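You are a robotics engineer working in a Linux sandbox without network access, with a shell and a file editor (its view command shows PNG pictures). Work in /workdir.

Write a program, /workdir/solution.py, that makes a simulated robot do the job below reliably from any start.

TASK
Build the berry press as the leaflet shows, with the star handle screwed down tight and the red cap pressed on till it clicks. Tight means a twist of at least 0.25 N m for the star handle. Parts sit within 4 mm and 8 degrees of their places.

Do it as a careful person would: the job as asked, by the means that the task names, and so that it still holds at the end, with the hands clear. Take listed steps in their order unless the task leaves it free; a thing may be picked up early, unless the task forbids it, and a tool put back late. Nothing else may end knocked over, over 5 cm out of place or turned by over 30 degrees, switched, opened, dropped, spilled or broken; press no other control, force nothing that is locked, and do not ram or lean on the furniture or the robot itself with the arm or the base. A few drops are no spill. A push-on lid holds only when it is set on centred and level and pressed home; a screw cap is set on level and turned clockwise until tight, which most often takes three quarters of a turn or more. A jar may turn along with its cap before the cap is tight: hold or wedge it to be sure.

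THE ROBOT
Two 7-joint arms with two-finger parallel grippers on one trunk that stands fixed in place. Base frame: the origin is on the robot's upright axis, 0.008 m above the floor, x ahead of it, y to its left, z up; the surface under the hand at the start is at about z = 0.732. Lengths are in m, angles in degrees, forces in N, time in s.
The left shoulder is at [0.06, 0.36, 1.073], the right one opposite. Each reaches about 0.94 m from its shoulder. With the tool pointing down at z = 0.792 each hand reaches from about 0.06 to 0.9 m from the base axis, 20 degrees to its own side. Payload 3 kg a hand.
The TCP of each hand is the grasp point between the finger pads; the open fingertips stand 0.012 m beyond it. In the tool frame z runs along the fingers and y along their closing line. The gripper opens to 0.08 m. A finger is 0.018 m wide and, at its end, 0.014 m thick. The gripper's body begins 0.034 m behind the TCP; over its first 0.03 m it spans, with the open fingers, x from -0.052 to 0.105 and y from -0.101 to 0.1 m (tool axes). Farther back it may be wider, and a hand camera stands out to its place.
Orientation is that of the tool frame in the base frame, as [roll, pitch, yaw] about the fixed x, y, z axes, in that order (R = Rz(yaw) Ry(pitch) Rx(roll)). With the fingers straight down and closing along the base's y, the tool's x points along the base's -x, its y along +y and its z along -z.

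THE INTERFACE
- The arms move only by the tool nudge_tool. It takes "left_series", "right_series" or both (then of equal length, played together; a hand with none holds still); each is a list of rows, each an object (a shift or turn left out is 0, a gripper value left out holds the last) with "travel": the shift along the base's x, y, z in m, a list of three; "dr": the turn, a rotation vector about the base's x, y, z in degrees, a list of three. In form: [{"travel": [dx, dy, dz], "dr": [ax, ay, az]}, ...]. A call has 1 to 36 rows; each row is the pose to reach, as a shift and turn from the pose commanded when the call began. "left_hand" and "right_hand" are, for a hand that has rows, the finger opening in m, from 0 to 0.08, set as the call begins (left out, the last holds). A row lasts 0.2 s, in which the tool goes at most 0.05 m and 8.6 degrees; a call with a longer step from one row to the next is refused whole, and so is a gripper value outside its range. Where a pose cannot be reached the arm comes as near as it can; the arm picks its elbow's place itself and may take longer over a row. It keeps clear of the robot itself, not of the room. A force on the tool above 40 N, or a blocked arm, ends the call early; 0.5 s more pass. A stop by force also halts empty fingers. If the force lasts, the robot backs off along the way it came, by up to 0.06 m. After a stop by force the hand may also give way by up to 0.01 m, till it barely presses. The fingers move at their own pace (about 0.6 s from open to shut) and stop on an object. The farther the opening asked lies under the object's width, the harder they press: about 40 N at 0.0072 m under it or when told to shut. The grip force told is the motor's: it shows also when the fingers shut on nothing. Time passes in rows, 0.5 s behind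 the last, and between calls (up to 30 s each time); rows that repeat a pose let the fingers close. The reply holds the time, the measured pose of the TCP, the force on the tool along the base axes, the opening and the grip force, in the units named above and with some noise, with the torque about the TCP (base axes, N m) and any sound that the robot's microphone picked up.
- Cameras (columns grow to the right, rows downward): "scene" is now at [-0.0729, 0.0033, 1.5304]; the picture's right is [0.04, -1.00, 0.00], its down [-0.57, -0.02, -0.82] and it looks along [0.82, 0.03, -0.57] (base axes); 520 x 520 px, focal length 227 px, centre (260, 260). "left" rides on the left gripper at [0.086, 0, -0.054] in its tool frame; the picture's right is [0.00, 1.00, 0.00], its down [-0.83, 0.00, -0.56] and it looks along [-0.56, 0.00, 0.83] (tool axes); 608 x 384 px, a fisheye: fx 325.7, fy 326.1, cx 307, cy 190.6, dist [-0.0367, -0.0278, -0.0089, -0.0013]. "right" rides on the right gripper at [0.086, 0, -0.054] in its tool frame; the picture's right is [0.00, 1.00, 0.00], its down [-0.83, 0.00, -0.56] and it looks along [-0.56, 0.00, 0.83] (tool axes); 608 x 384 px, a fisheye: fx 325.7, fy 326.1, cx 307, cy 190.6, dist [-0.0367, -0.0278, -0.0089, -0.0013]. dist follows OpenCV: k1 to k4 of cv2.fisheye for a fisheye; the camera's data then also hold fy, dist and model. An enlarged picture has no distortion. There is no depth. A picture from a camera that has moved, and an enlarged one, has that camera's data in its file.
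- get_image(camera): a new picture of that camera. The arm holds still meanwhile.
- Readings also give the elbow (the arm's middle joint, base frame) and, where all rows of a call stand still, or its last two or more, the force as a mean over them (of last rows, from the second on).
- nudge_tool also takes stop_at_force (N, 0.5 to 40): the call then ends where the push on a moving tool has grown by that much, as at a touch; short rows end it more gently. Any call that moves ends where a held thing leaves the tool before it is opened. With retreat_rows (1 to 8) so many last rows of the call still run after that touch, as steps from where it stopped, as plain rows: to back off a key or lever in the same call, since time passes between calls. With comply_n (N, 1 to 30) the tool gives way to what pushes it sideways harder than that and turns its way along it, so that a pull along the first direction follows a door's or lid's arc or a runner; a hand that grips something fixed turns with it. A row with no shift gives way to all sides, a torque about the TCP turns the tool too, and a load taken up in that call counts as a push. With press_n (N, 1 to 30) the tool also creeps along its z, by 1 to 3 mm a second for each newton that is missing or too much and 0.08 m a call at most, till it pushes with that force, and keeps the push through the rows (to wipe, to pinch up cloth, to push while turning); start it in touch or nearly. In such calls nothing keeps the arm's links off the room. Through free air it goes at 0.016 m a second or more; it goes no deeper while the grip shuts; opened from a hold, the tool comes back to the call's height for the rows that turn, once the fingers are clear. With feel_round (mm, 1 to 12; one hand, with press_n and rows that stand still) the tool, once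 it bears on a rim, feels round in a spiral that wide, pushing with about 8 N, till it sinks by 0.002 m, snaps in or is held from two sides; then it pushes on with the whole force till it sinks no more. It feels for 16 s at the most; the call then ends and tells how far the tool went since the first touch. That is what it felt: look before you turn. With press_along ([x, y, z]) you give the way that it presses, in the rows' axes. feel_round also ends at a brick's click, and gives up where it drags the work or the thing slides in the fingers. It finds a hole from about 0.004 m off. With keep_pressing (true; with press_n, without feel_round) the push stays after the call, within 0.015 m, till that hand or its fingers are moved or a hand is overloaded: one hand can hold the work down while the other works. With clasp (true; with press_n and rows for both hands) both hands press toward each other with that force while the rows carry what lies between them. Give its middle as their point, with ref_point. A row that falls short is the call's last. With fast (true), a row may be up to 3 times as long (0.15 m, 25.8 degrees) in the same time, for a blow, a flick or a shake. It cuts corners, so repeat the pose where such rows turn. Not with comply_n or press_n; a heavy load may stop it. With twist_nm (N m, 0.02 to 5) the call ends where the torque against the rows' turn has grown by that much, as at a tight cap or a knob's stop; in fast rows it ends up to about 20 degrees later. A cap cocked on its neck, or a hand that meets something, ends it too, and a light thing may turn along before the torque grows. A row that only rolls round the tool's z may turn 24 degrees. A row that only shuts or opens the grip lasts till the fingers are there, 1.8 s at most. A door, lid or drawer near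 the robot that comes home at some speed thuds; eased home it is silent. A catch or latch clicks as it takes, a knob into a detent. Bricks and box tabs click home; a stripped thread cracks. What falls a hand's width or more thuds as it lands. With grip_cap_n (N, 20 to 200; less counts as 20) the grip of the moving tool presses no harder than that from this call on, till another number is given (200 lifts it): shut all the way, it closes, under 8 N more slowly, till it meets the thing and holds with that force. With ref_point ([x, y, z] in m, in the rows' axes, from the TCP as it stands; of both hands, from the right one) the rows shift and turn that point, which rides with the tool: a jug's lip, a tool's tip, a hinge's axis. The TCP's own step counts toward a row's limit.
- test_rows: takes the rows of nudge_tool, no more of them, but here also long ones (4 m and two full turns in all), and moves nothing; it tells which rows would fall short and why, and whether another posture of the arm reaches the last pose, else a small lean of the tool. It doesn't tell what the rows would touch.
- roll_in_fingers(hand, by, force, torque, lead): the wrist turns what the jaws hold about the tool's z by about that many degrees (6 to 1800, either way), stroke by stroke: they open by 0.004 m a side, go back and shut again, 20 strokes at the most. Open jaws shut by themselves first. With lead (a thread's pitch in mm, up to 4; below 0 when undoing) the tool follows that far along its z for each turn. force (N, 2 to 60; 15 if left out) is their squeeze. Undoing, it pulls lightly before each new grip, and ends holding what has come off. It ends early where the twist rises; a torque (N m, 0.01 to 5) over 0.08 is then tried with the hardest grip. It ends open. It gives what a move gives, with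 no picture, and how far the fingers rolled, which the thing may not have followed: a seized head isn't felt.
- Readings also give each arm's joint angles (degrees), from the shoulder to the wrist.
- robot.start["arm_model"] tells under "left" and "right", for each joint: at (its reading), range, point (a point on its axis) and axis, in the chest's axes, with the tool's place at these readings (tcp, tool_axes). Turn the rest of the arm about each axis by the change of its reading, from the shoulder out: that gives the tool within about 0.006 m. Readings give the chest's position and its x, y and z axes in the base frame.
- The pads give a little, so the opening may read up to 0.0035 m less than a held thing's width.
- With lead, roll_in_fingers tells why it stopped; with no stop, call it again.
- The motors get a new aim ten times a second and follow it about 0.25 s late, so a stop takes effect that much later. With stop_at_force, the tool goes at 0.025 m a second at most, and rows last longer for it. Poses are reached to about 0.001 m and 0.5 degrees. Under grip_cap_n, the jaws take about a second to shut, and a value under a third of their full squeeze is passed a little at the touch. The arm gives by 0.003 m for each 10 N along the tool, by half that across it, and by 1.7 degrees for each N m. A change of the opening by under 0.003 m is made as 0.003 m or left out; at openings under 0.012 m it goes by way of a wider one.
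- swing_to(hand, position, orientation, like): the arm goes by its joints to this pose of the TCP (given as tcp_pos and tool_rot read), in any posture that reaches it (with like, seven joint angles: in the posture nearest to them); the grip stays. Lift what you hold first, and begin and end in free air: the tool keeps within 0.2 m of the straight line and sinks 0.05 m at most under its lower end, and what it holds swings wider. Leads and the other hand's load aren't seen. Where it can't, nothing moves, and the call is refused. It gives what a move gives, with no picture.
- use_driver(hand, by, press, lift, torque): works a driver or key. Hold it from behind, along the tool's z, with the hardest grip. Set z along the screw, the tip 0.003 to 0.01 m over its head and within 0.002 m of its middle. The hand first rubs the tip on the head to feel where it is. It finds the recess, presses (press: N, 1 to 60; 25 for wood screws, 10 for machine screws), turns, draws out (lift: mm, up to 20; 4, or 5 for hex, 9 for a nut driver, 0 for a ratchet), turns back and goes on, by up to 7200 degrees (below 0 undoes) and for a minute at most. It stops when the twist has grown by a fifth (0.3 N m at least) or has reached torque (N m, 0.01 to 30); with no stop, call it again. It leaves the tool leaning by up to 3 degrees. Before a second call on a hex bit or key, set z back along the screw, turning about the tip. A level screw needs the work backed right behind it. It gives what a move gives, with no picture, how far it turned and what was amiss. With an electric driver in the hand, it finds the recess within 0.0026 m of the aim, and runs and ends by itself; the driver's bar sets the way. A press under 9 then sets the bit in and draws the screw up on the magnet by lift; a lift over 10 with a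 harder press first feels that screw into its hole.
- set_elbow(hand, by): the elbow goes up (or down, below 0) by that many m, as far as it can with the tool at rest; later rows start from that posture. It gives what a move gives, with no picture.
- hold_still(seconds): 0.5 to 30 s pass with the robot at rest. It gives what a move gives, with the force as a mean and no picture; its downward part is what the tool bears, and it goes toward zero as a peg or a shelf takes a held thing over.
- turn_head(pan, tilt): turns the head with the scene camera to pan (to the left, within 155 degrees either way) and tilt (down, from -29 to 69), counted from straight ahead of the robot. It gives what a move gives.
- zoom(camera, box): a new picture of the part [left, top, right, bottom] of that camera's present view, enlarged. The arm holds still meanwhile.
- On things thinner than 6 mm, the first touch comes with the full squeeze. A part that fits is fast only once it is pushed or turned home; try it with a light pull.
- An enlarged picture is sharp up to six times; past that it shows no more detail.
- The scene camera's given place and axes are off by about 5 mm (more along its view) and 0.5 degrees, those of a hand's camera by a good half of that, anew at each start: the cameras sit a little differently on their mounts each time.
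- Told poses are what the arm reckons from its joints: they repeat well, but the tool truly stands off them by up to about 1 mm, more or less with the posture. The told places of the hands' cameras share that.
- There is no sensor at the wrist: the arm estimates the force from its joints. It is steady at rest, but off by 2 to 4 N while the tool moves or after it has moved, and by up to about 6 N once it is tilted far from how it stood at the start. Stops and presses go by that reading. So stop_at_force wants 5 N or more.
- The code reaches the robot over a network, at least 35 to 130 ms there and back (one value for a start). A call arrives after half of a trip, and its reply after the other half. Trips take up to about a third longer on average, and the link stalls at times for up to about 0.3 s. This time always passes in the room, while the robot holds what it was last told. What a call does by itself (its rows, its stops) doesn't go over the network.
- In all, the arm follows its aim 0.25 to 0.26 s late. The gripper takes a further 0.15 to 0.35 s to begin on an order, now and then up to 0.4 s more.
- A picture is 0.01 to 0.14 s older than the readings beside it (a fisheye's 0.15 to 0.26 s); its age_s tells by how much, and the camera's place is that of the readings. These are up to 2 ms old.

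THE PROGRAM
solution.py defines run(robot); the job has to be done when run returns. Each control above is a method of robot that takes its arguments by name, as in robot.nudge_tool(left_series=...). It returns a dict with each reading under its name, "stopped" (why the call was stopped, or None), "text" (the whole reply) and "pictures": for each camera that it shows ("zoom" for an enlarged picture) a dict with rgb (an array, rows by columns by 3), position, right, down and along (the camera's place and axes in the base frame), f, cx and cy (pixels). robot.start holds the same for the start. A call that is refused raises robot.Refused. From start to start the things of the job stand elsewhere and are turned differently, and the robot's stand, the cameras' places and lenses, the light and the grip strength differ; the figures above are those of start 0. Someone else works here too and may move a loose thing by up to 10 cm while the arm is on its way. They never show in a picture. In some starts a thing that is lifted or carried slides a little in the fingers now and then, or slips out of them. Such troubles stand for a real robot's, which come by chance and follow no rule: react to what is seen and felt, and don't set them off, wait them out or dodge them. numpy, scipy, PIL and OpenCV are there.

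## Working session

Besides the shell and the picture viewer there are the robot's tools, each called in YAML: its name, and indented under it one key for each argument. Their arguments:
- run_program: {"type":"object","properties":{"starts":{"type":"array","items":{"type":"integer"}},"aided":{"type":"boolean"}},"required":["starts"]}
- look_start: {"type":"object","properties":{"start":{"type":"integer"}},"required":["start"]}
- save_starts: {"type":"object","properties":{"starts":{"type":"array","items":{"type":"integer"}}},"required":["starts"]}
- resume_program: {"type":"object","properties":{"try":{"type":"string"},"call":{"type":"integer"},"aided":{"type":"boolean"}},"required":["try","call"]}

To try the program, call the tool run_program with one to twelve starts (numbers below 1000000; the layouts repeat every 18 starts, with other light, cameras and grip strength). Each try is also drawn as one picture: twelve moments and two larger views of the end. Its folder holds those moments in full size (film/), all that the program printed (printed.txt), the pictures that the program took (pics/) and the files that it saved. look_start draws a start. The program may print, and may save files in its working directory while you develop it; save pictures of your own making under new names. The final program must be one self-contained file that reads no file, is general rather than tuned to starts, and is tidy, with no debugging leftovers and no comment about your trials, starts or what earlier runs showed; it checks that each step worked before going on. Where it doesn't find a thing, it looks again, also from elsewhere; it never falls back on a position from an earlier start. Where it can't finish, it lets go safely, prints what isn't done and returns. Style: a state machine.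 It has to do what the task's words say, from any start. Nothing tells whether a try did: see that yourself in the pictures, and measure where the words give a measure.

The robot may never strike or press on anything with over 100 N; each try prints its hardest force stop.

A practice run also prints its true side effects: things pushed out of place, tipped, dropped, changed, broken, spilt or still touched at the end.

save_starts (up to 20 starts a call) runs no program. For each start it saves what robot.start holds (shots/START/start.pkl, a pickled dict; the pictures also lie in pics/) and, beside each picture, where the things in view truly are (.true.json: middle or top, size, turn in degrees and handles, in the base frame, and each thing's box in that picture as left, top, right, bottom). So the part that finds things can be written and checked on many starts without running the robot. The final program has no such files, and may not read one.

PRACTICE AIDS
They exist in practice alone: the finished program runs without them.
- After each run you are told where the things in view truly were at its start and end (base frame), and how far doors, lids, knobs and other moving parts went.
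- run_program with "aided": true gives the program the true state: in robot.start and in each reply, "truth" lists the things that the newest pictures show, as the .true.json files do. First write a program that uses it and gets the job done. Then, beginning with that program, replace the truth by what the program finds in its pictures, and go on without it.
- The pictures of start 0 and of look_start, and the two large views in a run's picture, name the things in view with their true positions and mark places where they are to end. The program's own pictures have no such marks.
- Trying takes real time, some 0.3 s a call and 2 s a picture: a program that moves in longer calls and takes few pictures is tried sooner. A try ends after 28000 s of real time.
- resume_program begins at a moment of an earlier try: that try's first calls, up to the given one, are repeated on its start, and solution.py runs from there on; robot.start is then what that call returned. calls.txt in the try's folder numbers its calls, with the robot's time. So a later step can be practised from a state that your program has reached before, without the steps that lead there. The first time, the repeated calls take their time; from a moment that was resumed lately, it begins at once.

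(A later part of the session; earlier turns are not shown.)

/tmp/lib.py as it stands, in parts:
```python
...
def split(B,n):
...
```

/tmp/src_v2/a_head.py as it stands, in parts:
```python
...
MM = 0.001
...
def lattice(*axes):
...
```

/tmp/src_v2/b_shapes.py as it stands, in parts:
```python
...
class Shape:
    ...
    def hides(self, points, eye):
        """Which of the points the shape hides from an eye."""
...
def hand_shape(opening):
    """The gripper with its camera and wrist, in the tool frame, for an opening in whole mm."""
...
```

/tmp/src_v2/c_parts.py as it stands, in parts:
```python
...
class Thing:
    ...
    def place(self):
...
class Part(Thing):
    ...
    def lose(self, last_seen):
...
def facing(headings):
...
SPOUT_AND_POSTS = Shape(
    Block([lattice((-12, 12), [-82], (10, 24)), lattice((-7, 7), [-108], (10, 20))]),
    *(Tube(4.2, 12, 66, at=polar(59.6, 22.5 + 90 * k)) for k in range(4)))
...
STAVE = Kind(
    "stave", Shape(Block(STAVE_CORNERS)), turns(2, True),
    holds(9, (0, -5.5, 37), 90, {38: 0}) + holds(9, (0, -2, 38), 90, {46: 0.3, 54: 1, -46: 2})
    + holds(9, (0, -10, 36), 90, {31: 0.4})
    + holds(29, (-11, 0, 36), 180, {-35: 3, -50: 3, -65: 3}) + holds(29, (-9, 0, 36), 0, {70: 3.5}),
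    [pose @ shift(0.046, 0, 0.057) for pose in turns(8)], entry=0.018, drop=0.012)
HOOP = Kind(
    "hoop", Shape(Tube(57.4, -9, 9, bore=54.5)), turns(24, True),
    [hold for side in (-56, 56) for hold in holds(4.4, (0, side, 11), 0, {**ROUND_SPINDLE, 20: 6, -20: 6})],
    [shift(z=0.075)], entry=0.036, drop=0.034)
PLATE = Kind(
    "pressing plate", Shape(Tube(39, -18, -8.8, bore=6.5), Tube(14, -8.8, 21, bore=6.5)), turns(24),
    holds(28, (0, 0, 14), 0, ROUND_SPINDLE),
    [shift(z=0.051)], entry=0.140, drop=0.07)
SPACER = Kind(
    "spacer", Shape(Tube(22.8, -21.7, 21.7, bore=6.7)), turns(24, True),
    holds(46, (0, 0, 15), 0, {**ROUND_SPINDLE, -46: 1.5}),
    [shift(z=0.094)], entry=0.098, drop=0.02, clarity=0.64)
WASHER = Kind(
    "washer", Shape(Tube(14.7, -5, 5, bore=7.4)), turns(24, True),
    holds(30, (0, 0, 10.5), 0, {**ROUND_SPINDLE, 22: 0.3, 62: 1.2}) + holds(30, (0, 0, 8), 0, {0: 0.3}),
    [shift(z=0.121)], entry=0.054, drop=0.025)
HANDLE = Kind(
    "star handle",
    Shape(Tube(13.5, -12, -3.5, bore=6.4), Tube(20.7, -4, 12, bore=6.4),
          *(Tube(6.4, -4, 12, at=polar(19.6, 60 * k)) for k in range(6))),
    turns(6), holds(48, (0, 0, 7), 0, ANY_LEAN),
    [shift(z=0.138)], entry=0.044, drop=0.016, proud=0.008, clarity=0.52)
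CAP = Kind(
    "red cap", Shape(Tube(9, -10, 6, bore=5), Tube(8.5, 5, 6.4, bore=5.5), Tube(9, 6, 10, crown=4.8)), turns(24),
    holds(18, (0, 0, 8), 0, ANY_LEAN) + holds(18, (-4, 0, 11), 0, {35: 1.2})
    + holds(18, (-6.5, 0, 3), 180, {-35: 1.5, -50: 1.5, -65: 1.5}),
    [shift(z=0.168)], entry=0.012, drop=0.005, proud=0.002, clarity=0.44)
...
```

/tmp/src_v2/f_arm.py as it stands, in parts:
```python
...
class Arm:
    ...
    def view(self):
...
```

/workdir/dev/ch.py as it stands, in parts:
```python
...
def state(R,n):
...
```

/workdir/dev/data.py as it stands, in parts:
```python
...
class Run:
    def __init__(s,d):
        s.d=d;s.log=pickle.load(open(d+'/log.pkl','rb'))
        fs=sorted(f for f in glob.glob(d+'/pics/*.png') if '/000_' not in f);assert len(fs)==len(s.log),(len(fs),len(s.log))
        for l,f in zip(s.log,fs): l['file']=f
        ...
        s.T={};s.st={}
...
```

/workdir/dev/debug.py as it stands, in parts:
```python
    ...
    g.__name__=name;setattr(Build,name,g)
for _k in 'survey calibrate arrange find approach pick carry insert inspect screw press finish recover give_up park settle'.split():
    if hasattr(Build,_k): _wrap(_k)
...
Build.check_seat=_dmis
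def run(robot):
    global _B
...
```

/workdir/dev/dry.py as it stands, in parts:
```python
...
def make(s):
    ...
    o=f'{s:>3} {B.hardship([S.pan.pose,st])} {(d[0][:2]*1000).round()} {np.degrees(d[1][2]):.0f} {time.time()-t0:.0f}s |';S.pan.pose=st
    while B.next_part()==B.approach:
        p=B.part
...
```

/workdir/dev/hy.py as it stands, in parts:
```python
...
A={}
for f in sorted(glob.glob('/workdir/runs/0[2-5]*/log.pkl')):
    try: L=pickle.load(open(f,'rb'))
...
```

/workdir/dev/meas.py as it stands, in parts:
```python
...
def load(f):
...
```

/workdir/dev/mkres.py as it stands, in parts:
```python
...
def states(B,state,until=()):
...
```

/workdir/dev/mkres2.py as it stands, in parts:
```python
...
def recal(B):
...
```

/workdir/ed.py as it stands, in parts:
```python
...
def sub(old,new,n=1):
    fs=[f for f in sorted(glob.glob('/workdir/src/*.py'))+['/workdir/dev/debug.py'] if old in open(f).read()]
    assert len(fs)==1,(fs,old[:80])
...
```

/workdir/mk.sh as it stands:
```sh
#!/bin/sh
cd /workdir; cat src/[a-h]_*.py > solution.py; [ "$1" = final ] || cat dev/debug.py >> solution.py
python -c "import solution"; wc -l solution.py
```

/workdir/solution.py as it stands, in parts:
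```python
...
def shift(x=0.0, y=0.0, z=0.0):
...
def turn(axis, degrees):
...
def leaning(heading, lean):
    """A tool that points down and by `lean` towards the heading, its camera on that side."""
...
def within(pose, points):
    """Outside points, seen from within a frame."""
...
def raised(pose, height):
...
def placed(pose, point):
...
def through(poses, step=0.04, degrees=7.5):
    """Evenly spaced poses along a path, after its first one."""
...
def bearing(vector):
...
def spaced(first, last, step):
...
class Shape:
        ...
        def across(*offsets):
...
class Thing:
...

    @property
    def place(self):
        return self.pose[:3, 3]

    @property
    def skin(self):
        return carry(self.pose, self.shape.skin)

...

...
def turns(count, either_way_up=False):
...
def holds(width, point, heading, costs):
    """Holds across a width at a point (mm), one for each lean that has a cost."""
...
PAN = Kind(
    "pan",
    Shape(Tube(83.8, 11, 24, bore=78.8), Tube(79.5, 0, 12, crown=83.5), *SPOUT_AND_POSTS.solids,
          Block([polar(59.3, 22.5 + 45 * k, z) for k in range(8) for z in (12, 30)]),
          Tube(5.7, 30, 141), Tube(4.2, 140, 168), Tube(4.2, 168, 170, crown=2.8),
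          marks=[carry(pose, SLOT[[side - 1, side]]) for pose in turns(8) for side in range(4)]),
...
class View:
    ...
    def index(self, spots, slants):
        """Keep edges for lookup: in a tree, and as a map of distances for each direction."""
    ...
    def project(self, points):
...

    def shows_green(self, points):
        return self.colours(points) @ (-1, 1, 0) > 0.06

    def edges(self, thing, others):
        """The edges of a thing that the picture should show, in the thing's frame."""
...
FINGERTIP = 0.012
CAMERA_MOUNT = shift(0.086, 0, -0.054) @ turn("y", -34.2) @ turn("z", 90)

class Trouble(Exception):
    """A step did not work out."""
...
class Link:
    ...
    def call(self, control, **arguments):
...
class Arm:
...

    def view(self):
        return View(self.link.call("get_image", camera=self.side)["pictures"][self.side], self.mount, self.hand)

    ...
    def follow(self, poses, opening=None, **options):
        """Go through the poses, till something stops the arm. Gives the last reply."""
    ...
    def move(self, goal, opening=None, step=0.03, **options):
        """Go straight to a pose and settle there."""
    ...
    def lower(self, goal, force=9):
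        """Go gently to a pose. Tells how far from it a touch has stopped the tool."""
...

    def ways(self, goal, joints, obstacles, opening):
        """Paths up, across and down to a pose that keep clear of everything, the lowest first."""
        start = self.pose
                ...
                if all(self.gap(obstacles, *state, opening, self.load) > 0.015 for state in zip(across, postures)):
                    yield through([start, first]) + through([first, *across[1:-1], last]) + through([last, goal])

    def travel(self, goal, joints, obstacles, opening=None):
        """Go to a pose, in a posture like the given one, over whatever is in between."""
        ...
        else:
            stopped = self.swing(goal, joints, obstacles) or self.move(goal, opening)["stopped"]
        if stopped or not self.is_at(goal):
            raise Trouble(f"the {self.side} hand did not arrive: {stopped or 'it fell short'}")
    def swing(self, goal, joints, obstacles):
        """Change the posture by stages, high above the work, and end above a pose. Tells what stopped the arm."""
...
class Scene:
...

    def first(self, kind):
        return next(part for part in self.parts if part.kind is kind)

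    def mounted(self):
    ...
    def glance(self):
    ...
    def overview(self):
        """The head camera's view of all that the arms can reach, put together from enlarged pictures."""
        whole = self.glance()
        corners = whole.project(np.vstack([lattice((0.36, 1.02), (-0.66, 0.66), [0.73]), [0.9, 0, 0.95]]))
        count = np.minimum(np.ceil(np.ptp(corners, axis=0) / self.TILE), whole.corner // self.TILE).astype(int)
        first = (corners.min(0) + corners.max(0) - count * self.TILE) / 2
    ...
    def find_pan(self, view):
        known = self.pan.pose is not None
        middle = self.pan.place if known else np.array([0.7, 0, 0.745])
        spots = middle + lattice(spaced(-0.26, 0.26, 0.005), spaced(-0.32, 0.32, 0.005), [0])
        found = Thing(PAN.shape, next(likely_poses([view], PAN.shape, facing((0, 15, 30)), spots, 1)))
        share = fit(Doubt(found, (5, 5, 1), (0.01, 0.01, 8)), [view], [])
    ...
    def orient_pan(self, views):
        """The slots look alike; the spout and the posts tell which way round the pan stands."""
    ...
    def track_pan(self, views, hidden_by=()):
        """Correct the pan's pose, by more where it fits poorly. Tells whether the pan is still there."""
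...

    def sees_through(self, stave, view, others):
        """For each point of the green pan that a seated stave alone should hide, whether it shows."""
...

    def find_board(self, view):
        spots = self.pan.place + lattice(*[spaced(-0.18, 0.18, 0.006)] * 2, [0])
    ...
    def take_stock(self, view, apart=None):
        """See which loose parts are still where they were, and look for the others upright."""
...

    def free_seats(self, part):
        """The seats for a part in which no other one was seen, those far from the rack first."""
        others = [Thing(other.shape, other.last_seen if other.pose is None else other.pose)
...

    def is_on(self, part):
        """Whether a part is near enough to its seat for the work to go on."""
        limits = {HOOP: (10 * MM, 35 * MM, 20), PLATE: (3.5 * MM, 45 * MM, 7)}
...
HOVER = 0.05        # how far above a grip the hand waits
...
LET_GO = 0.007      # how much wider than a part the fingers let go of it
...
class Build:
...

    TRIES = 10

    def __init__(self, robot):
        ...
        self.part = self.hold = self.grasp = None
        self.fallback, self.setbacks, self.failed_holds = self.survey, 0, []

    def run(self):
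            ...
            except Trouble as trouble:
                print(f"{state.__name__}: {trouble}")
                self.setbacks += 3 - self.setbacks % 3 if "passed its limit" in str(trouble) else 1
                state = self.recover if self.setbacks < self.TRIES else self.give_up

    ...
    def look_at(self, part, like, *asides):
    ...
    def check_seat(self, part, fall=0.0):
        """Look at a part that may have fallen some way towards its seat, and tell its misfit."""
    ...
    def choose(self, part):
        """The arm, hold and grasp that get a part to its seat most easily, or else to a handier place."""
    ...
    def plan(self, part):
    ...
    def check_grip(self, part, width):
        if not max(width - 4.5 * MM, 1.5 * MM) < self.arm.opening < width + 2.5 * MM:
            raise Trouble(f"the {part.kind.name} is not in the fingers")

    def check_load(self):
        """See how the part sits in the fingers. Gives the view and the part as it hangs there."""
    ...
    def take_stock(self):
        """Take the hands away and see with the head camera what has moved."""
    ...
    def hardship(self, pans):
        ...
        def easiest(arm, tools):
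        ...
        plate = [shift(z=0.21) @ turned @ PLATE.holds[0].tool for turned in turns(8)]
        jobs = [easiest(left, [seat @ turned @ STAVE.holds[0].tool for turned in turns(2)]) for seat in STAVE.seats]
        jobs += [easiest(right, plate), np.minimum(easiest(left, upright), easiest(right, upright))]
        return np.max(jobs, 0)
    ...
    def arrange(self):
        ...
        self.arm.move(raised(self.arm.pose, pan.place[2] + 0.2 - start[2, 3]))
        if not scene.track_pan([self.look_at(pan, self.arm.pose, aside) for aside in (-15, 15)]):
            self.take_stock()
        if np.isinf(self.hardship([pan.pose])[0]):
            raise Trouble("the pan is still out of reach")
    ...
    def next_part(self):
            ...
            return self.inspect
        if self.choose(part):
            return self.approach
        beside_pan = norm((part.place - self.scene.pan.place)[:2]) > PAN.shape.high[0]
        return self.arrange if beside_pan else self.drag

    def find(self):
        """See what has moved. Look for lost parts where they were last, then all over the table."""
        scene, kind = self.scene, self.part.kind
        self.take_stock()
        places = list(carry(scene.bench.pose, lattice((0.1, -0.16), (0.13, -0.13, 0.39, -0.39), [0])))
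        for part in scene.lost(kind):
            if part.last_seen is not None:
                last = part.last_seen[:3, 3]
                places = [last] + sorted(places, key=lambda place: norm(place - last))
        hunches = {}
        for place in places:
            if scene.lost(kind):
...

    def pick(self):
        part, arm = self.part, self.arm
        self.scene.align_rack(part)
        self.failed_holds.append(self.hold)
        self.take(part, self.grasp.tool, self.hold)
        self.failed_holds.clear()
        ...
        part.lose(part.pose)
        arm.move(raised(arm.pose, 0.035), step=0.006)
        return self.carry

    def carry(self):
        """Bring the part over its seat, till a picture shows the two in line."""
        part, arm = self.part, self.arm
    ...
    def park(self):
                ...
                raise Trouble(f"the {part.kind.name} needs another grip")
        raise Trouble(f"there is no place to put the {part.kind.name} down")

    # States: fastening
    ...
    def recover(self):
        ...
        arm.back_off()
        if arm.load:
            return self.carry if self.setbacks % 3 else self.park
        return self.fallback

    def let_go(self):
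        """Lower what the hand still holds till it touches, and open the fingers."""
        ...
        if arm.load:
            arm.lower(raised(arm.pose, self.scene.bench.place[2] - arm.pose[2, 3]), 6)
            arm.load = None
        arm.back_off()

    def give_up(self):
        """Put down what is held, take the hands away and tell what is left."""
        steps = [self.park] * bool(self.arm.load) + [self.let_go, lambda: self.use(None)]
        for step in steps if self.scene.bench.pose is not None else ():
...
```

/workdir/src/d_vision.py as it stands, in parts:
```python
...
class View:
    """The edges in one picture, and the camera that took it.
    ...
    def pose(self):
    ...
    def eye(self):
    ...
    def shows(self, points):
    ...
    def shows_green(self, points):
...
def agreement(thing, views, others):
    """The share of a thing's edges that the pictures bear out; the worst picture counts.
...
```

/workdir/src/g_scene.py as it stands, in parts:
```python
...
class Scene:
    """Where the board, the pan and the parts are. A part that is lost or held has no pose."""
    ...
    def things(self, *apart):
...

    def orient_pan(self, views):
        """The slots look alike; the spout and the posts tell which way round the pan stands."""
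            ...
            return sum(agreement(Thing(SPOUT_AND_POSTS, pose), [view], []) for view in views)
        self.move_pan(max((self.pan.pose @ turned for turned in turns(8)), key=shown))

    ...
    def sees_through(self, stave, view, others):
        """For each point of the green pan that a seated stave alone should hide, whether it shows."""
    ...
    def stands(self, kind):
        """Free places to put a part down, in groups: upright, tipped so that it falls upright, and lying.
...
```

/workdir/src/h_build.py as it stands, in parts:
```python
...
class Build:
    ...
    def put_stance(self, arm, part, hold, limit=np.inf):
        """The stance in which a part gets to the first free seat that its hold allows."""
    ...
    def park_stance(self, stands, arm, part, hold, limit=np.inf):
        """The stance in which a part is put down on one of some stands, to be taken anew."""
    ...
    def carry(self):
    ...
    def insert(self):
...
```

```bash
cd /workdir && cat > dev/green.py <<'E'
import pickle,glob,json,sys,os,collections
from PIL import Image
for f in sorted(glob.glob('/workdir/src/[a-h]_*.py')): exec(compile(open(f).read(),f,'exec'))
KINDS=[STAVE]*8+[HOOP,PLATE,SPACER,WASHER,HANDLE,CAP]
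out=[]
for run in sys.argv[1:]:
    log=pickle.load(open(run+'/log.pkl','rb'))
    pics={}
    for j in glob.glob(run+'/pics/*.json'):
        if 'true' in j or 'zoom' in j or 'scene' in j: continue
        d=json.load(open(j));pics.setdefault(tuple(np.round(d['position'],4)),[]).append(j[:-4]+'png')
    for l in log:
        if l['cam']=='scene' or l['state'] not in('carry','inspect','settle','finish','screw'): continue
        f=pics.get(tuple(np.round(l['pic']['position'],4)))
        if not f or len(f)>1: continue
        S=Scene(None);S.pan.pose=l['pan'];S.bench.pose=S.rack.pose=l['bench']
        if norm((l['tool'][:3,3]-S.pan.place)[:2])>.2: continue
        for p,q in zip(S.parts,l['parts']): p.pose=q
        View.index=lambda *a:None;View.find_edges=lambda s:()
        v=View({**l['pic'],'rgb':np.array(Image.open(f[0]).convert('RGB'))},Thing(None,l['mount']),Thing(hand_shape(round(l['opening']/MM)),l['tool']))
        held=[Thing(KINDS[l['part']].shape,l['tool']@l['load'])] if l['load'] is not None else []
        for k,seat in enumerate(STAVE.seats):
            st=[p for p in S.parts[:8] if p.pose is not None and norm((p.place-carry(S.pan.pose,seat[:3,3]))[:2])<.006]
            if st and st[0] is S.parts[l['part']]: continue
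            s=st[0] if st else Thing(STAVE.shape,S.pan.pose@seat)
            g=S.sees_through(s,v,S.things()+held)
            out.append((bool(st),l['state'],KINDS[l['part']].name,len(g),int(g.sum()),f[0],k))
pickle.dump(out,open('/tmp/green.pkl','wb'))
G=collections.defaultdict(list)
for o in out: G[o[:3]].append(o)
for k,v in sorted(G.items()):
    fr=np.array([o[4]/o[3] for o in v if o[3]>=8])
    print(k,len(v),len(fr),np.histogram(fr,[0,.1,.3,.5,.7,.9,1.01])[0])
for o in sorted([o for o in out if o[0] and o[3]>=8],key=lambda o:-o[4]/o[3])[:10]: print(o)
E
time python dev/green.py runs/058_*
```

```text
(False, 'carry', 'stave') 665 434 [229  41  38  37  46  43]
(False, 'inspect', 'stave') 672 621 [242  66  45  92 116  60]
(True, 'carry', 'hoop') 144 77 [77  0  0  0  0  0]
(True, 'carry', 'pressing plate') 96 0 [0 0 0 0 0 0]
(True, 'carry', 'red cap') 96 81 [81  0  0  0  0  0]
(True, 'carry', 'spacer') 144 49 [49  0  0  0  0  0]
(True, 'carry', 'star handle') 96 59 [59  0  0  0  0  0]
(True, 'carry', 'stave') 455 343 [343   0   0   0   0   0]
(True, 'carry', 'washer') 120 55 [55  0  0  0  0  0]
(True, 'finish', 'red cap') 192 110 [110   0   0   0   0   0]
(True, 'inspect', 'hoop') 192 186 [186   0   0   0   0   0]
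(True, 'inspect', 'pressing plate') 192 188 [188   0   0   0   0   0]
(True, 'inspect', 'red cap') 192 147 [147   0   0   0   0   0]
(True, 'inspect', 'spacer') 208 185 [185   0   0   0   0   0]
(True, 'inspect', 'star handle') 192 149 [149   0   0   0   0   0]
(True, 'inspect', 'stave') 672 608 [608   0   0   0   0   0]
(True, 'inspect', 'washer') 192 170 [170   0   0   0   0   0]
(True, 'screw', 'star handle') 192 149 [149   0   0   0   0   0]
(True, 'settle', 'hoop') 352 158 [158   0   0   0   0   0]
(True, 'carry', 'stave', 36, 0, 'runs/058_start412/pics/109_left.png', 0)
(True, 'inspect', 'stave', 36, 0, 'runs/058_start412/pics/117_left.png', 0)
(True, 'inspect', 'stave', 26, 0, 'runs/058_start412/pics/120_left.png', 0)
(True, 'carry', 'stave', 36, 0, 'runs/058_start412/pics/138_left.png', 0)
(True, 'carry', 'stave', 36, 0, 'runs/058_start412/pics/138_left.png', 1)
(True, 'inspect', 'stave', 36, 0, 'runs/058_start412/pics/146_left.png', 0)
(True, 'inspect', 'stave', 36, 0, 'runs/058_start412/pics/146_left.png', 1)
(True, 'inspect', 'stave', 36, 0, 'runs/058_start412/pics/149_left.png', 0)
(True, 'inspect', 'stave', 36, 0, 'runs/058_start412/pics/149_left.png', 1)
(True, 'carry', 'stave', 12, 0, 'runs/058_start412/pics/163_left.png', 0)
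real	0m22.296s
user	0m20.576s
sys	0m0.516s
```

```bash
cd /workdir && sed -e 's/^KINDS=/View.shows_green=lambda s,p:s.colours(p)@(-1,1,0)\nKINDS=/' -e 's/int(g.sum())/g/' dev/green.py | sed '/^G=coll/,$d' > /tmp/g2.py && cat >> /tmp/g2.py <<'E'
np.set_printoptions(precision=3,suppress=True,linewidth=200)
G=collections.defaultdict(lambda:([],[]))
for o in out:
    if o[3]>=8: G[o[5].split('/')[1],o[5].split('_')[-1][0]][o[0]].append(np.percentile(o[4],60))
for k,(e,p) in sorted(G.items()): print(k,'present',np.percentile(p,[50,99,100]) if p else'','empty',np.percentile(e,[0,5,25,50,75]) if e else '')
E
python /tmp/g2.py runs/058_*
```

```text
('058_start412', 'l') present [-0.074 -0.002 -0.001] empty [0.019 0.022 0.046 0.066 0.088]
('058_start412', 'r') present [-0.057  0.008  0.014] empty 
('058_start413', 'l') present [-0.091  0.011  0.026] empty [0.002 0.012 0.031 0.051 0.076]
('058_start413', 'r') present [-0.11  -0.056 -0.055] empty 
('058_start414', 'l') present [-0.068  0.009  0.03 ] empty [0.    0.008 0.025 0.039 0.058]
('058_start414', 'r') present [-0.091 -0.033 -0.029] empty 
('058_start415', 'l') present [-0.088  0.007  0.026] empty [0.014 0.027 0.049 0.076 0.106]
('058_start415', 'r') present [-0.116 -0.051 -0.047] empty 
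('058_start416', 'l') present [-0.083 -0.007 -0.005] empty [0.015 0.021 0.042 0.067 0.1  ]
('058_start416', 'r') present [-0.106 -0.045 -0.04 ] empty [0.067 0.068 0.071 0.079 0.085]
('058_start417', 'l') present [-0.081 -0.006  0.024] empty [-0.008  0.002  0.022  0.045  0.075]
('058_start417', 'r') present [-0.073  0.001  0.01 ] empty 
('058_start7001', 'l') present [-0.112  0.011  0.026] empty [-0.02  -0.016  0.     0.017  0.036]
('058_start7001', 'r') present [-0.112 -0.045 -0.04 ] empty [0.037 0.037 0.038 0.04  0.041]
('058_start7002', 'l') present [-0.087 -0.024 -0.016] empty [-0.017 -0.     0.017  0.035  0.056]
('058_start7002', 'r') present [-0.04   0.023  0.031] empty 
('058_start7003', 'l') present [-0.084  0.018  0.026] empty [-0.003  0.008  0.029  0.05   0.072]
('058_start7003', 'r') present [-0.073 -0.004  0.003] empty 
('058_start7004', 'l') present [-0.13   0.014  0.018] empty [-0.008  0.001  0.02   0.049  0.074]
('058_start7004', 'r') present [-0.067  0.019  0.028] empty 
('058_start7005', 'l') present [-0.086 -0.008  0.03 ] empty [0.007 0.014 0.031 0.057 0.087]
('058_start7005', 'r') present [-0.101 -0.012 -0.009] empty 
('058_start7006', 'l') present [-0.072  0.002  0.013] empty [0.019 0.025 0.046 0.071 0.106]
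('058_start7006', 'r') present [-0.096 -0.041 -0.04 ] empty 
```

```bash
cd /workdir && cat > /tmp/ins.txt <<'E'
def st_(self,stave,view,others):
    tops=carry(stave.pose,MM*lattice([0],range(-9,10,2),[43]));rays=tops-view.eye
    points=view.eye+rays*(self.pan.place[2]+24*MM-view.eye[2])/rays[:,2:]
    shown=view.shows(points)&(norm((points-self.pan.place)[:,:2],axis=1)<.082)
    for o in filter(None,[*others,view.hand]):
        if o is not stave and o is not self.pan: shown[shown]=~o.hides(points[shown],view.eye)
    shown[shown]=~self.pan.hides(tops[shown],view.eye)
    return view.shows_green(points)[shown]
Scene.sees_through=st_
E
sed -e '/^KINDS=/r /tmp/ins.txt' -e "s/'present',/len(p),len(e),'present',/" /tmp/g2.py > /tmp/g3.py; cat >> /tmp/g3.py <<'E'
C=collections.defaultdict(list)
for o in out: C[o[1:3]].append(o[3]>=5)
print({k:round(np.mean(v),2) for k,v in C.items()})
E
python /tmp/g3.py runs/058_* | sed 's/np.float64//g; s/058_start//'
```

```text
('412', 'l') 43 38 present [-0.083 -0.071 -0.071] empty [-0.021  0.019  0.045  0.063  0.091]
('412', 'r') 33 0 present [-0.07  -0.022 -0.012] empty 
('413', 'l') 49 40 present [-0.1   -0.076 -0.075] empty [0.004 0.013 0.032 0.051 0.07 ]
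('413', 'r') 34 0 present [-0.115 -0.091 -0.091] empty 
('414', 'l') 54 35 present [-0.077 -0.054 -0.052] empty [0.006 0.009 0.024 0.041 0.056]
('414', 'r') 24 0 present [-0.106 -0.052 -0.044] empty 
('415', 'l') 79 45 present [-0.096  0.007  0.017] empty [0.018 0.037 0.071 0.094 0.11 ]
('415', 'r') 12 0 present [-0.114 -0.103 -0.103] empty 
('416', 'l') 27 38 present [-0.09  -0.072 -0.072] empty [0.01  0.021 0.057 0.081 0.095]
('416', 'r') 36 0 present [-0.121 -0.05  -0.031] empty 
('417', 'l') 43 45 present [-0.097 -0.075 -0.074] empty [-0.002  0.004  0.032  0.067  0.081]
('417', 'r') 39 0 present [-0.081  0.003  0.021] empty 
('7001', 'l') 26 40 present [-0.117 -0.102 -0.102] empty [-0.031 -0.017  0.005  0.025  0.041]
('7001', 'r') 45 1 present [-0.127 -0.098 -0.096] empty [0.045 0.045 0.045 0.045 0.045]
('7002', 'l') 41 36 present [-0.093 -0.071 -0.07 ] empty [-0.014 -0.007  0.012  0.028  0.059]
('7002', 'r') 42 0 present [-0.054 -0.019 -0.015] empty 
('7003', 'l') 42 44 present [-0.093 -0.076 -0.075] empty [0.006 0.015 0.035 0.053 0.076]
('7003', 'r') 45 0 present [-0.095  0.032  0.069] empty 
('7004', 'l') 34 40 present [-0.134 -0.108 -0.107] empty [-0.013 -0.     0.026  0.055  0.079]
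('7004', 'r') 34 0 present [-0.084 -0.031 -0.016] empty 
('7005', 'l') 46 47 present [-0.092 -0.073 -0.071] empty [0.009 0.018 0.047 0.075 0.087]
('7005', 'r') 37 0 present [-0.105 -0.006  0.002] empty 
('7006', 'l') 45 42 present [-0.079 -0.055 -0.054] empty [0.023 0.025 0.044 0.082 0.108]
('7006', 'r') 37 0 present [-0.095 -0.056 -0.049] empty 
{('carry', 'stave'): (0.21), ('inspect', 'stave'): (0.59), ('carry', 'hoop'): (0.22), ('inspect', 'hoop'): (0.51), ('settle', 'hoop'): (0.08), ('carry', 'pressing plate'): (0.0), ('inspect', 'pressing plate'): (0.28), ('carry', 'spacer'): (0.33), ('inspect', 'spacer'): (0.41), ('carry', 'washer'): (0.34), ('inspect', 'washer'): (0.43), ('carry', 'star handle'): (0.36), ('inspect', 'star handle'): (0.4), ('screw', 'star handle'): (0.12), ('carry', 'red cap'): (0.03), ('inspect', 'red cap'): (0.22), ('finish', 'red cap'): (0.08)}
```

```bash
cd /workdir && cat > /tmp/a.py <<'E'
import sys;sys.path.insert(0,'dev')
from dry import *
B,S=make(521)
p=min(S.parts[:8],key=lambda p:norm(p.place-[.623,-.1,.787]));p.lose(p.pose)
arm=B.arms[1];G=list(S.stands(STAVE));print([len(g) for g in G],len(STAVE.holds))
for i,h in enumerate(STAVE.holds):
    if i>9 and i%6: continue
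    r=[bool(B.put_stance(arm,p,h))]+[bool(B.park_stance(g,arm,p,h)) for g in G]
    if not any(r[1:]) or i<9: print(i,(h.tool[:3,3]*1000).round(),h.tool[:3,2],h.width,r)
E
time python /tmp/a.py
```

```text
[1, 12] 519
0 [ 0. -6. 37.] [ 0.    0.62 -0.79] 0.009000000000000001 [True, True, False]
1 [ 0. -2. 38.] [ 0.    0.72 -0.69] 0.009000000000000001 [True, True, False]
2 [ 0. -2. 38.] [ 0.    0.81 -0.59] 0.009000000000000001 [True, False, True]
3 [ 0. -2. 38.] [-0.   -0.72 -0.69] 0.009000000000000001 [True, False, True]
4 [  0. -10.  36.] [ 0.    0.52 -0.86] 0.009000000000000001 [True, True, False]
5 [-11.   0.  36.] [ 0.57  0.   -0.82] 0.029 [True, True, True]
6 [-11.   0.  36.] [ 0.77  0.   -0.64] 0.029 [True, False, True]
7 [-11.   0.  36.] [ 0.91  0.   -0.42] 0.029 [True, False, True]
8 [-9.  0. 36.] [ 0.94 -0.   -0.34] 0.029 [True, False, True]
9 [ 6.  0. 13.] [-0.77 -0.    0.64] 0.029 [False, False, False]
18 [-6.  0. 23.] [ 0.77 -0.   -0.64] 0.029 [True, False, False]
36 [ 4.  0. -7.] [-0.5  -0.    0.87] 0.029 [False, False, False]
42 [4. 0. 7.] [-0.5  -0.   -0.87] 0.029 [False, False, False]
72 [-6.  0. 14.] [ 0.77 -0.   -0.64] 0.029 [True, False, False]
90 [ 6.  2. 13.] [-0.74 -0.21  0.64] 0.03 [False, False, False]
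102 [-7. -2. 15.] [0.9  0.26 0.34] 0.03 [False, False, False]
108 [ 6.  2. 32.] [-0.74 -0.21 -0.64] 0.03 [True, False, False]
114 [-7. -2. 30.] [ 0.9   0.26 -0.34] 0.03 [True, False, False]
120 [7. 2. 3.] [-0.9  -0.26 -0.34] 0.03 [False, False, False]
126 [-6. -2. -5.] [0.74 0.21 0.64] 0.03 [False, False, False]
138 [-8. -2. 35.] [ 0.96  0.28 -0.  ] 0.03 [False, False, False]
144 [ 6.  2. 14.] [-0.74 -0.21 -0.64] 0.03 [True, False, False]
150 [-7. -2. 12.] [ 0.9   0.26 -0.34] 0.03 [True, False, False]
156 [ 8.  2. 42.] [-0.96 -0.28 -0.  ] 0.03 [False, False, False]
168 [ 7. -2. 15.] [-0.9   0.26  0.34] 0.03 [False, False, False]
180 [-6.  2. 13.] [ 0.74 -0.21  0.64] 0.03 [False, False, False]
192 [-8.  2. 27.] [ 0.96 -0.28 -0.  ] 0.03 [False, False, False]
198 [ 6. -2.  5.] [-0.74  0.21 -0.64] 0.03 [False, False, False]
204 [ 6. -2. 30.] [-0.74  0.21  0.64] 0.03 [False, False, False]
216 [-7.  2. 32.] [ 0.9  -0.26  0.34] 0.03 [False, False, False]
228 [-8.  2.  9.] [ 0.96 -0.28 -0.  ] 0.03 [False, False, False]
234 [ 7. -2. 45.] [-0.9   0.26 -0.34] 0.03 [True, False, False]
246 [ 7.  4. 18.] [-0.85 -0.53 -0.  ] 0.029 [False, False, False]
258 [ 6.  4. 24.] [-0.8  -0.5   0.34] 0.029 [False, False, False]
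270 [ 5.  3. -5.] [-0.65 -0.41  0.64] 0.029 [True, False, False]
276 [-6. -4.  3.] [ 0.8   0.5  -0.34] 0.029 [False, False, False]
282 [ 7.  4. 35.] [-0.85 -0.53 -0.  ] 0.029 [False, False, False]
294 [6. 4. 6.] [-0.8  -0.5   0.34] 0.029 [False, False, False]
306 [-5. -3.  4.] [0.65 0.41 0.64] 0.029 [False, False, False]
318 [-7. -4. 42.] [ 0.85  0.53 -0.  ] 0.029 [False, False, False]
324 [ 5. -3. 23.] [-0.65  0.41 -0.64] 0.029 [True, False, False]
330 [-6.  4. 21.] [ 0.8  -0.5  -0.34] 0.029 [True, False, False]
336 [ 6. -4. 30.] [-0.8   0.5  -0.34] 0.029 [True, False, False]
342 [-5.  3. 32.] [ 0.65 -0.41 -0.64] 0.029 [True, False, False]
348 [ 7. -4.  0.] [-0.85  0.53 -0.  ] 0.029 [False, False, False]
354 [-6.  4. -3.] [ 0.8  -0.5   0.34] 0.029 [False, False, False]
366 [-6.  4. 38.] [ 0.8  -0.5  -0.34] 0.029 [True, False, False]
372 [ 6. -4. 12.] [-0.8   0.5  -0.34] 0.029 [False, False, False]
378 [-5.  3. 14.] [ 0.65 -0.41 -0.64] 0.029 [True, False, False]
384 [ 6. -4. 39.] [-0.8   0.5   0.34] 0.029 [False, False, False]
396 [ 0.  6. 13.] [-0.   -0.77  0.64] 0.009000000000000001 [False, False, False]
432 [ 0.  6. 30.] [-0.   -0.77  0.64] 0.009000000000000001 [False, False, False]
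468 [-0. -6. 47.] [ 0.    0.77 -0.64] 0.009000000000000001 [True, False, False]
real	0m6.157s
user	0m6.142s
sys	0m0.045s
```

```bash
cd /workdir && cat ed.py && cat > /tmp/e.py <<'E'
from ed import *
sub('''
    def shows_green(self, points):
        return self.colours(points) @ (-1, 1, 0) > 0.06
''','')
import re,glob
f=[f for f in glob.glob('src/*.py') if 'def sees_through' in open(f).read()][0];s=open(f).read()
a,b=s.index('    def sees_through'),s.index('    def find_board')
open(f,'w').write(s[:a]+s[b:])
sub('''    def free_seats(self, part):
''','''    def doubtful_staves(self, view):
        """The staves whose tops, seen from above the green pan, are much less brown than the others."""
        staves = [part for part in self.mounted() if part.kind is STAVE]
        top = MM * lattice(range(-3, 4), range(-8, 9, 2), [44])
        colours = np.array([view.colours(carry(self.pan.pose @ stave.seat, top)) for stave in staves])
        browns = np.percentile(colours @ (1, -1, 0), 70, axis=1)
        return [stave for stave, brown in zip(staves, browns) if brown < np.median(browns) - 0.04]

    def free_seats(self, part):
''')
# wider range of stands
sub('''        """The head camera's view of all that the arms can reach, put together from enlarged pictures."""
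        whole = self.glance()
        corners = whole.project(np.vstack([lattice((0.36, 1.02), (-0.66, 0.66), [0.73]), [0.9, 0, 0.95]]))
''','''        """The head camera's view of the work, put together from enlarged pictures."""
        whole = self.glance()
        corners = np.vstack([lattice((0.36, 1.02), (-0.66, 0.66), [0.73]), [0.9, 0, 0.95]])
        corners = whole.project(corners + [0, self.middle[1], 0])
''')
sub('''        middle = self.pan.place if known else np.array([0.7, 0, 0.745])
        spots = middle + lattice(spaced(-0.26, 0.26, 0.005), spaced(-0.32, 0.32, 0.005), [0])
''','''        spots = self.middle + lattice(spaced(-0.26, 0.26, 0.005), spaced(-0.45, 0.45, 0.005), [0])
''')
sub('''    def first(self, kind):
''','''    @property
    def middle(self):
        """The middle of the work: the pan, or till that is found the middle of what the arms can reach."""
        return np.array([0.7, 0, 0.745]) if self.pan.pose is None else self.pan.place

    def first(self, kind):
''')
sub('''        jobs = [easiest(left, [seat @ turned @ STAVE.holds[0].tool for turned in turns(2)]) for seat in STAVE.seats]
''','''        staves = [[seat @ turned @ STAVE.holds[0].tool for turned in turns(2)] for seat in STAVE.seats]
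        jobs = [np.minimum(easiest(left, tools), easiest(right, tools) + 5) for tools in staves]
''')
# the pan may turn while it is slid
sub('''        if not scene.track_pan([self.look_at(pan, self.arm.pose, aside) for aside in (-15, 15)]):
            self.take_stock()
''','''        views = [self.look_at(pan, self.arm.pose, aside) for aside in (-15, 15)]
        scene.track_pan(views)
        scene.orient_pan(views)  # it turns freely in the fingers
        if not scene.track_pan(views):
            self.take_stock()
''')
# grips
sub('''    def view(self):
        return View(self.link.call("get_image", camera=self.side)''','''    def grips(self, width):
        return max(width - 4.5 * MM, 1.5 * MM) < self.opening < width + 2.5 * MM

    def view(self):
        return View(self.link.call("get_image", camera=self.side)''')
sub('''        if not max(width - 4.5 * MM, 1.5 * MM) < self.arm.opening < width + 2.5 * MM:
''','''        if not self.arm.grips(width):
''')
sub('''                    yield through([start, first]) + through([first, *across[1:-1], last]) + through([last, goal])
''','''                    yield through([start, first]) + through([first, *across[1:-1], last]) + self.descent(last, goal)
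''')
sub('''    def ways(self, goal, joints, obstacles, opening):
''','''    def descent(self, start, goal):
        """The path down to a pose. A load comes down slowly, so that the arm can stop if it meets something."""
        return through([start, goal], 0.012 if self.load else 0.03)

    def ways(self, goal, joints, obstacles, opening):
''')
sub('''            stopped = self.swing(goal, joints, obstacles) or self.move(goal, opening)["stopped"]
''','''            stopped = (self.swing(goal, joints, obstacles)
                       or self.follow(self.descent(self.pose, goal) + [goal] * 2, opening)["stopped"])
''')
sub('TRIES = 10','TRIES = 20')
sub('''        self.fallback, self.setbacks, self.failed_holds = self.survey, 0, []
''','''        self.fallback, self.setbacks, self.failed_state, self.failed_holds = self.survey, 0, None, []
''')
sub('''                print(f"{state.__name__}: {trouble}")
''','''                print(f"{state.__name__}: {trouble}")
                self.failed_state = state
''')
sub('''        raise Trouble(f"there is no place to put the {part.kind.name} down")
''','''        raise Trouble(f"there is no place to stand the {part.kind.name}")

    def put_aside(self):
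        """Lay a part on the free table, however it hangs in the fingers."""
        arm, obstacles = self.arm, self.scene.obstacles()
        *_, stands = self.scene.stands(self.part.kind)
        tools = [placed(turned @ arm.pose, stand[:3, 3]) for stand in stands for turned in turns(6)]
        stance = arm.stance(tools, arm.opening + LET_GO, obstacles, spaced(0.01, 0.07, 0.02), HOVER)
        if stance:
            arm.travel(raised(stance.tool, 0.08), stance.joints, obstacles)
        self.let_go()
        raise Trouble(f"the {self.part.kind.name} had to be laid down")
''')
sub('''        if arm.load:
            return self.carry if self.setbacks % 3 else self.park
        return self.fallback
''','''        if not arm.load:
            return self.fallback
        if self.failed_state == self.park or not arm.grips(self.hold.width):
            return self.put_aside
        return self.carry if self.setbacks % 3 else self.park
''')
sub('''            arm.lower(raised(arm.pose, self.scene.bench.place[2] - arm.pose[2, 3]), 6)
            arm.load = None
''','''            arm.lower(raised(arm.pose, self.scene.bench.place[2] - arm.pose[2, 3]), 7)
            self.part.lose(arm.pose @ arm.load.pose)
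            arm.load = None
''')
sub('steps = [self.park] * bool','steps = [self.put_aside] * bool')
# counting the staves
sub('''        if self.choose(part):
            return self.approach
        beside_pan = norm((part.place - self.scene.pan.place)[:2]) > PAN.shape.high[0]
        return self.arrange if beside_pan else self.drag
''','''        if self.choose(part):
            return self.count_staves if part.kind in (HOOP, PLATE) else self.approach
        return self.drag if self.scene.is_over_pan(part) else self.arrange

    def count_staves(self):
        """Look straight down into the basket, to see that no stave has been knocked or pulled out."""
        scene = self.scene
        self.plan(self.part)
        view = self.look_at(scene.pan, leaning(bearing(self.grasp.tool[:3, 0]), CAMERA_LEAN), 0)
        for stave in scene.doubtful_staves(view) if scene.track_pan([view]) else ():
            self.check_seat(stave)
            if not scene.is_on(stave):
                stave.lose(stave.pose)
                raise Trouble("a stave has left its slot")
        return self.approach
''')
sub('''    def is_on(self, part):
''','''    def is_over_pan(self, part):
        return norm((part.place - self.pan.place)[:2]) < PAN.shape.high[0]

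    def is_on(self, part):
''')
sub('''CAMERA_MOUNT = shift(0.086, 0, -0.054) @ turn("y", -34.2)''','''CAMERA_LEAN = 34.2
CAMERA_MOUNT = shift(0.086, 0, -0.054) @ turn("y", -CAMERA_LEAN)''')
sub('''    def pick(self):
        part, arm = self.part, self.arm
''','''    def pick(self):
        """Take the part and lift it. A hoop that had fallen on the staves is parked till they are counted."""
        part, arm = self.part, self.arm
        tangled = part.kind is HOOP and self.scene.is_over_pan(part)
''')
sub('''        arm.move(raised(arm.pose, 0.035), step=0.006)
        return self.carry
''','''        arm.move(raised(arm.pose, 0.035), step=0.006)
        if tangled:
            self.check_load()
        return self.park if tangled else self.carry
''')
E
PYTHONPATH=. python /tmp/e.py; ./mk.sh final; awk 'length>120' solution.py
sed -i "s/recover give_up park settle'/recover give_up park settle put_aside count_staves drag'/" dev/debug.py
python - <<'E'
s=open('/workdir/dev/debug.py').read()
s=s.replace("def run(robot):","""_ds=Scene.doubtful_staves
def _dds(s,view):
    st=[p for p in s.mounted() if p.kind is STAVE];top=MM*lattice(range(-3,4),range(-8,9,2),[44])
    r=_ds(s,view)
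    print('count:',[int(1000*np.percentile(view.colours(carry(s.pan.pose@x.seat,top))@(1,-1,0),70)) for x in st],'eye',within(s.pan.pose,view.eye)*1000,'doubt',len(r));return r
Scene.doubtful_staves=_dds
def run(robot):""")
open('/workdir/dev/debug.py','w').write(s)
E
./mk.sh; timeout 500 python dev/dry.py 521 7 29
```

```text
import glob
def sub(old,new,n=1):
    fs=[f for f in sorted(glob.glob('/workdir/src/*.py'))+['/workdir/dev/debug.py'] if old in open(f).read()]
    assert len(fs)==1,(fs,old[:80])
    s=open(fs[0]).read();assert n==0 or s.count(old)==n,(s.count(old),old[:80])
    open(fs[0],'w').write(s.replace(old,new))
def between(a,b,new):
    fs=[f for f in sorted(glob.glob('/workdir/src/*.py')) if a in open(f).read()];assert len(fs)==1,(fs,a)
    s=open(fs[0]).read();i=s.index(a);j=s.index(b,i+1) if b else len(s)
    open(fs[0],'w').write(s[:i]+new+s[j:])
1852 solution.py
1934 solution.py
521 [5.31 5.31] [0. 0.] 0 2s | l4:0.7/2.2/1 r0:0.9/0.8/1 r4:0.8/0.8/1 r4:1.0/0.8/1 r0:1.1/0.8/1 r4:0.8/0.9/1 r4:0.9/0.7/1 r0:1.4/1.1/1 12
  7 [5.78 1.25] [-82.  32.] 0 2s | l4:0.9/0.9/1 l4:0.9/1.4/6 l4:1.0/2.2/1 l0:0.9/1.1/1 l0:0.9/1.0/1 l4:0.8/0.9/1 r0:1.1/0.9/1 l0:1.0/1.3/1 12
 29 [inf 1.6] [-111.   24.] 0 1s | l0:1.0/1.0/1 l4:0.9/2.2/1 l4:0.9/1.7/6 l4:0.8/1.1/1 l4:0.9/1.3/1 l4:0.8/1.0/1 l0:1.4/1.2/1 l1:2.4/1.7/1 9
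```

```bash
cd /workdir && sed -i 's/while B.next_part()==B.approach:/while B.next_part() in(B.approach,B.count_staves):/' dev/dry.py && cat > dev/logs.py <<'E'
import pickle,glob,json,sys,os,collections
from PIL import Image
for f in sorted(glob.glob('/workdir/src/[a-h]_*.py')): exec(compile(open(f).read(),f,'exec'))
np.set_printoptions(precision=2,suppress=True,linewidth=200)
KINDS=[STAVE]*8+[HOOP,PLATE,SPACER,WASHER,HANDLE,CAP]
def entries(run,states):
    """(log entry, scene, view, file) for hand views"""
    log=pickle.load(open(run+'/log.pkl','rb'));pics={}
    if not any(l['state'] in states for l in log): return
    for j in glob.glob(run+'/pics/*.json'):
        if 'true' in j or 'zoom' in j or 'scene' in j: continue
        d=json.load(open(j));pics.setdefault(tuple(np.round(d['position'],4)),[]).append(j[:-4]+'png')
    for l in log:
        if l['cam']=='scene' or l['state'] not in states: continue
        f=pics.get(tuple(np.round(l['pic']['position'],4)))
        if not f: continue
        S=Scene(None);S.pan.pose=l['pan'];S.bench.pose=S.rack.pose=l['bench']
        for p,q in zip(S.parts,l['parts']): p.pose=q
        yield l,S,View({**l['pic'],'rgb':np.array(Image.open(f[0]).convert('RGB'))},Thing(None,l['mount']),Thing(hand_shape(round(l['opening']/MM)),l['tool'])),f[0]
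E
cat > /tmp/a.py <<'E'
import sys;sys.path.insert(0,'dev')
from logs import *
for run in sorted(glob.glob('runs/0[3-5]*')):
    if not os.path.exists(run+'/log.pkl'): continue
    E=list(entries(run,('arrange',)))
    if len(E)<3: continue
    S=E[2][1];views=[E[1][2],E[2][2]];p0=S.pan.pose;ok=S.track_pan(views)
    T=[t for t in E[2][0]['truth'] or[] if 'pan' in t['name']]
    sc=np.array([sum(agreement(Thing(SPOUT_AND_POSTS,S.pan.pose@t),[v],[]) for v in views) for t in turns(8)])
    print(run,ok,round(bearing(p0[:3,0])),round(bearing(S.pan.pose[:3,0])),T and T[0]['yaw'],sc)
E
python /tmp/a.py; timeout 300 python dev/dry.py 521
```

```text
runs/035_start119 True -158 -159 -159.0 [0.78 0.26 0.66 0.17 0.66 0.2  0.69 0.16]
runs/036_start182 True 159 159 160.0 [0.97 0.31 0.74 0.27 0.84 0.22 0.8  0.3 ]
runs/037_start187 True -111 -97 -97.0 [0.98 0.24 0.82 0.3  0.86 0.29 0.87 0.28]
runs/037_start188 True -109 -93 -93.0 [0.85 0.23 0.64 0.22 0.74 0.33 0.64 0.29]
runs/038_start191 True -159 -159 -159.0 [0.9  0.27 0.64 0.22 0.72 0.22 0.77 0.24]
runs/040_start205 True -96 -81 -80.0 [0.83 0.25 0.73 0.27 0.75 0.26 0.68 0.22]
runs/040_start206 True -109 -101 -101.0 [1.06 0.16 0.87 0.27 0.89 0.34 0.9  0.33]
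runs/040_start209 True -159 -159 -159.0 [0.88 0.25 0.68 0.19 0.72 0.2  0.71 0.22]
runs/043_start205 True -96 -103 -103.0 [1.03 0.23 0.87 0.3  0.85 0.37 0.89 0.29]
runs/043_start22 True -93 -109 -109.0 [0.85 0.21 0.72 0.24 0.85 0.29 0.78 0.23]
runs/043_start226 True 3 3 3.0 [0.63 0.07 0.61 0.25 0.63 0.12 0.56 0.17]
runs/043_start29 True -174 -175 -174.0 [1.07 0.14 0.72 0.17 0.81 0.23 0.83 0.25]
runs/045_start11 True -174 -174 -174.0 [0.86 0.26 0.61 0.31 0.6  0.26 0.77 0.34]
runs/045_start16 True -89 -88 -88.0 [0.91 0.3  0.67 0.3  0.79 0.3  0.71 0.31]
runs/045_start22 True -93 -76 -75.0 [0.89 0.13 0.7  0.25 0.81 0.24 0.79 0.11]
runs/045_start47 True -174 -174 -174.0 [0.8  0.23 0.65 0.19 0.65 0.26 0.73 0.26]
runs/045_start7 True -96 -100 -100.0 [0.95 0.32 0.76 0.36 0.83 0.37 0.73 0.31]
runs/058_start413 True 77 77 77.0 [0.98 0.33 0.8  0.28 0.73 0.24 0.66 0.32]
runs/058_start7004 True 174 170 170.0 [0.81 0.21 0.55 0.21 0.62 0.23 0.66 0.32]
runs/058_start7006 True -93 -94 -94.0 [0.87 0.3  0.73 0.22 0.78 0.28 0.8  0.31]
521 [5.31 5.31] [0. 0.] 0 2s | l4:0.7/2.2/1 r0:0.9/0.8/1 r4:0.8/0.8/1 r4:1.0/0.8/1 r0:1.1/0.8/1 r4:0.8/0.9/1 r4:0.9/0.7/1 r0:1.4/1.1/1 r4:0.7/0.9/32 clasp [0.6, 0.9] r0:0.8/0.9/34 r0:0.6/0.9/5 r0:1.2/0.9/1 r3:0.5/0.5/9 r3:0.6/0.3/3 clasp [0.6, 0.9] 29
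```

```bash
cd /workdir && cat > /tmp/e.py <<'E'
from ed import *
sub('''    def orient_pan(self, views):''','''    def orient_pan(self, views, headings=range(0, 360, 45)):''')
sub('''(self.pan.pose @ turned for turned in turns(8)), key=shown))''','''(self.pan.pose @ turned for turned in facing(headings)), key=shown))''')
sub('''scene.orient_pan(views)  # it turns freely in the fingers''','''scene.orient_pan(views, (0, -45, 45))  # the spindle may have turned in the fingers''')
E
PYTHONPATH=. python /tmp/e.py; cat > dev/callof.py <<'E'
"""callof.py RUN PIC... : the call that took each picture"""
import sys,glob,os
r='/workdir/runs/'+sys.argv[1]
P=sorted(int(os.path.basename(f).split('_')[0]) for f in glob.glob(r+'/pics/*.png') if 'zoom' not in f)[3:]
C=[l.split()[0] for l in open(r+'/calls.txt') if 'get_image' in l]
print(len(P),len(C),{p:C[P.index(int(p))] for p in sys.argv[2:]})
E
python dev/callof.py 064_start522 526 533 546 564 581;  sed -n 484,494p runs/064_start522/calls.txt | tr '\n' ';'
cat > /tmp/s.py <<'E'
BOARD_AT=(0.661,0.004,-84)
def go(B):
    S=B.scene;h=S.first(HOOP);h.lose(raised(S.pan.pose,.12));B.part=h;B.arm=B.arms[1]
    B.arm.move(raised(B.arm.pose,.08))
    recal(B)
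    print([(p.kind.name,p.done,p.pose is not None) for p in S.parts])
    cs=B.approach
    B.approach=lambda: None if B.part.kind is PLATE else cs()
    states(B,B.find)
E
```

```text
145 145 {'526': '483', '533': '490', '546': '503', '564': '520', '581': '537'}
484 866.5 s test_rows;485 868.2 s nudge_tool;486 870.1 s nudge_tool;487 871.5 s nudge_tool;488 871.6 s test_rows;489 875.8 s nudge_tool;490 875.8 s get_image;491 875.9 s zoom;492 876.0 s zoom;493 876.0 s zoom;494 876.1 s zoom;
```

```bash
cd /workdir && sed -i '/B.arm.move(raised/d' /tmp/s.py && python dev/mkres2.py 490 /tmp/s.py; cp /tmp/s.py /tmp/s522.py
```

```text
(no output)
```

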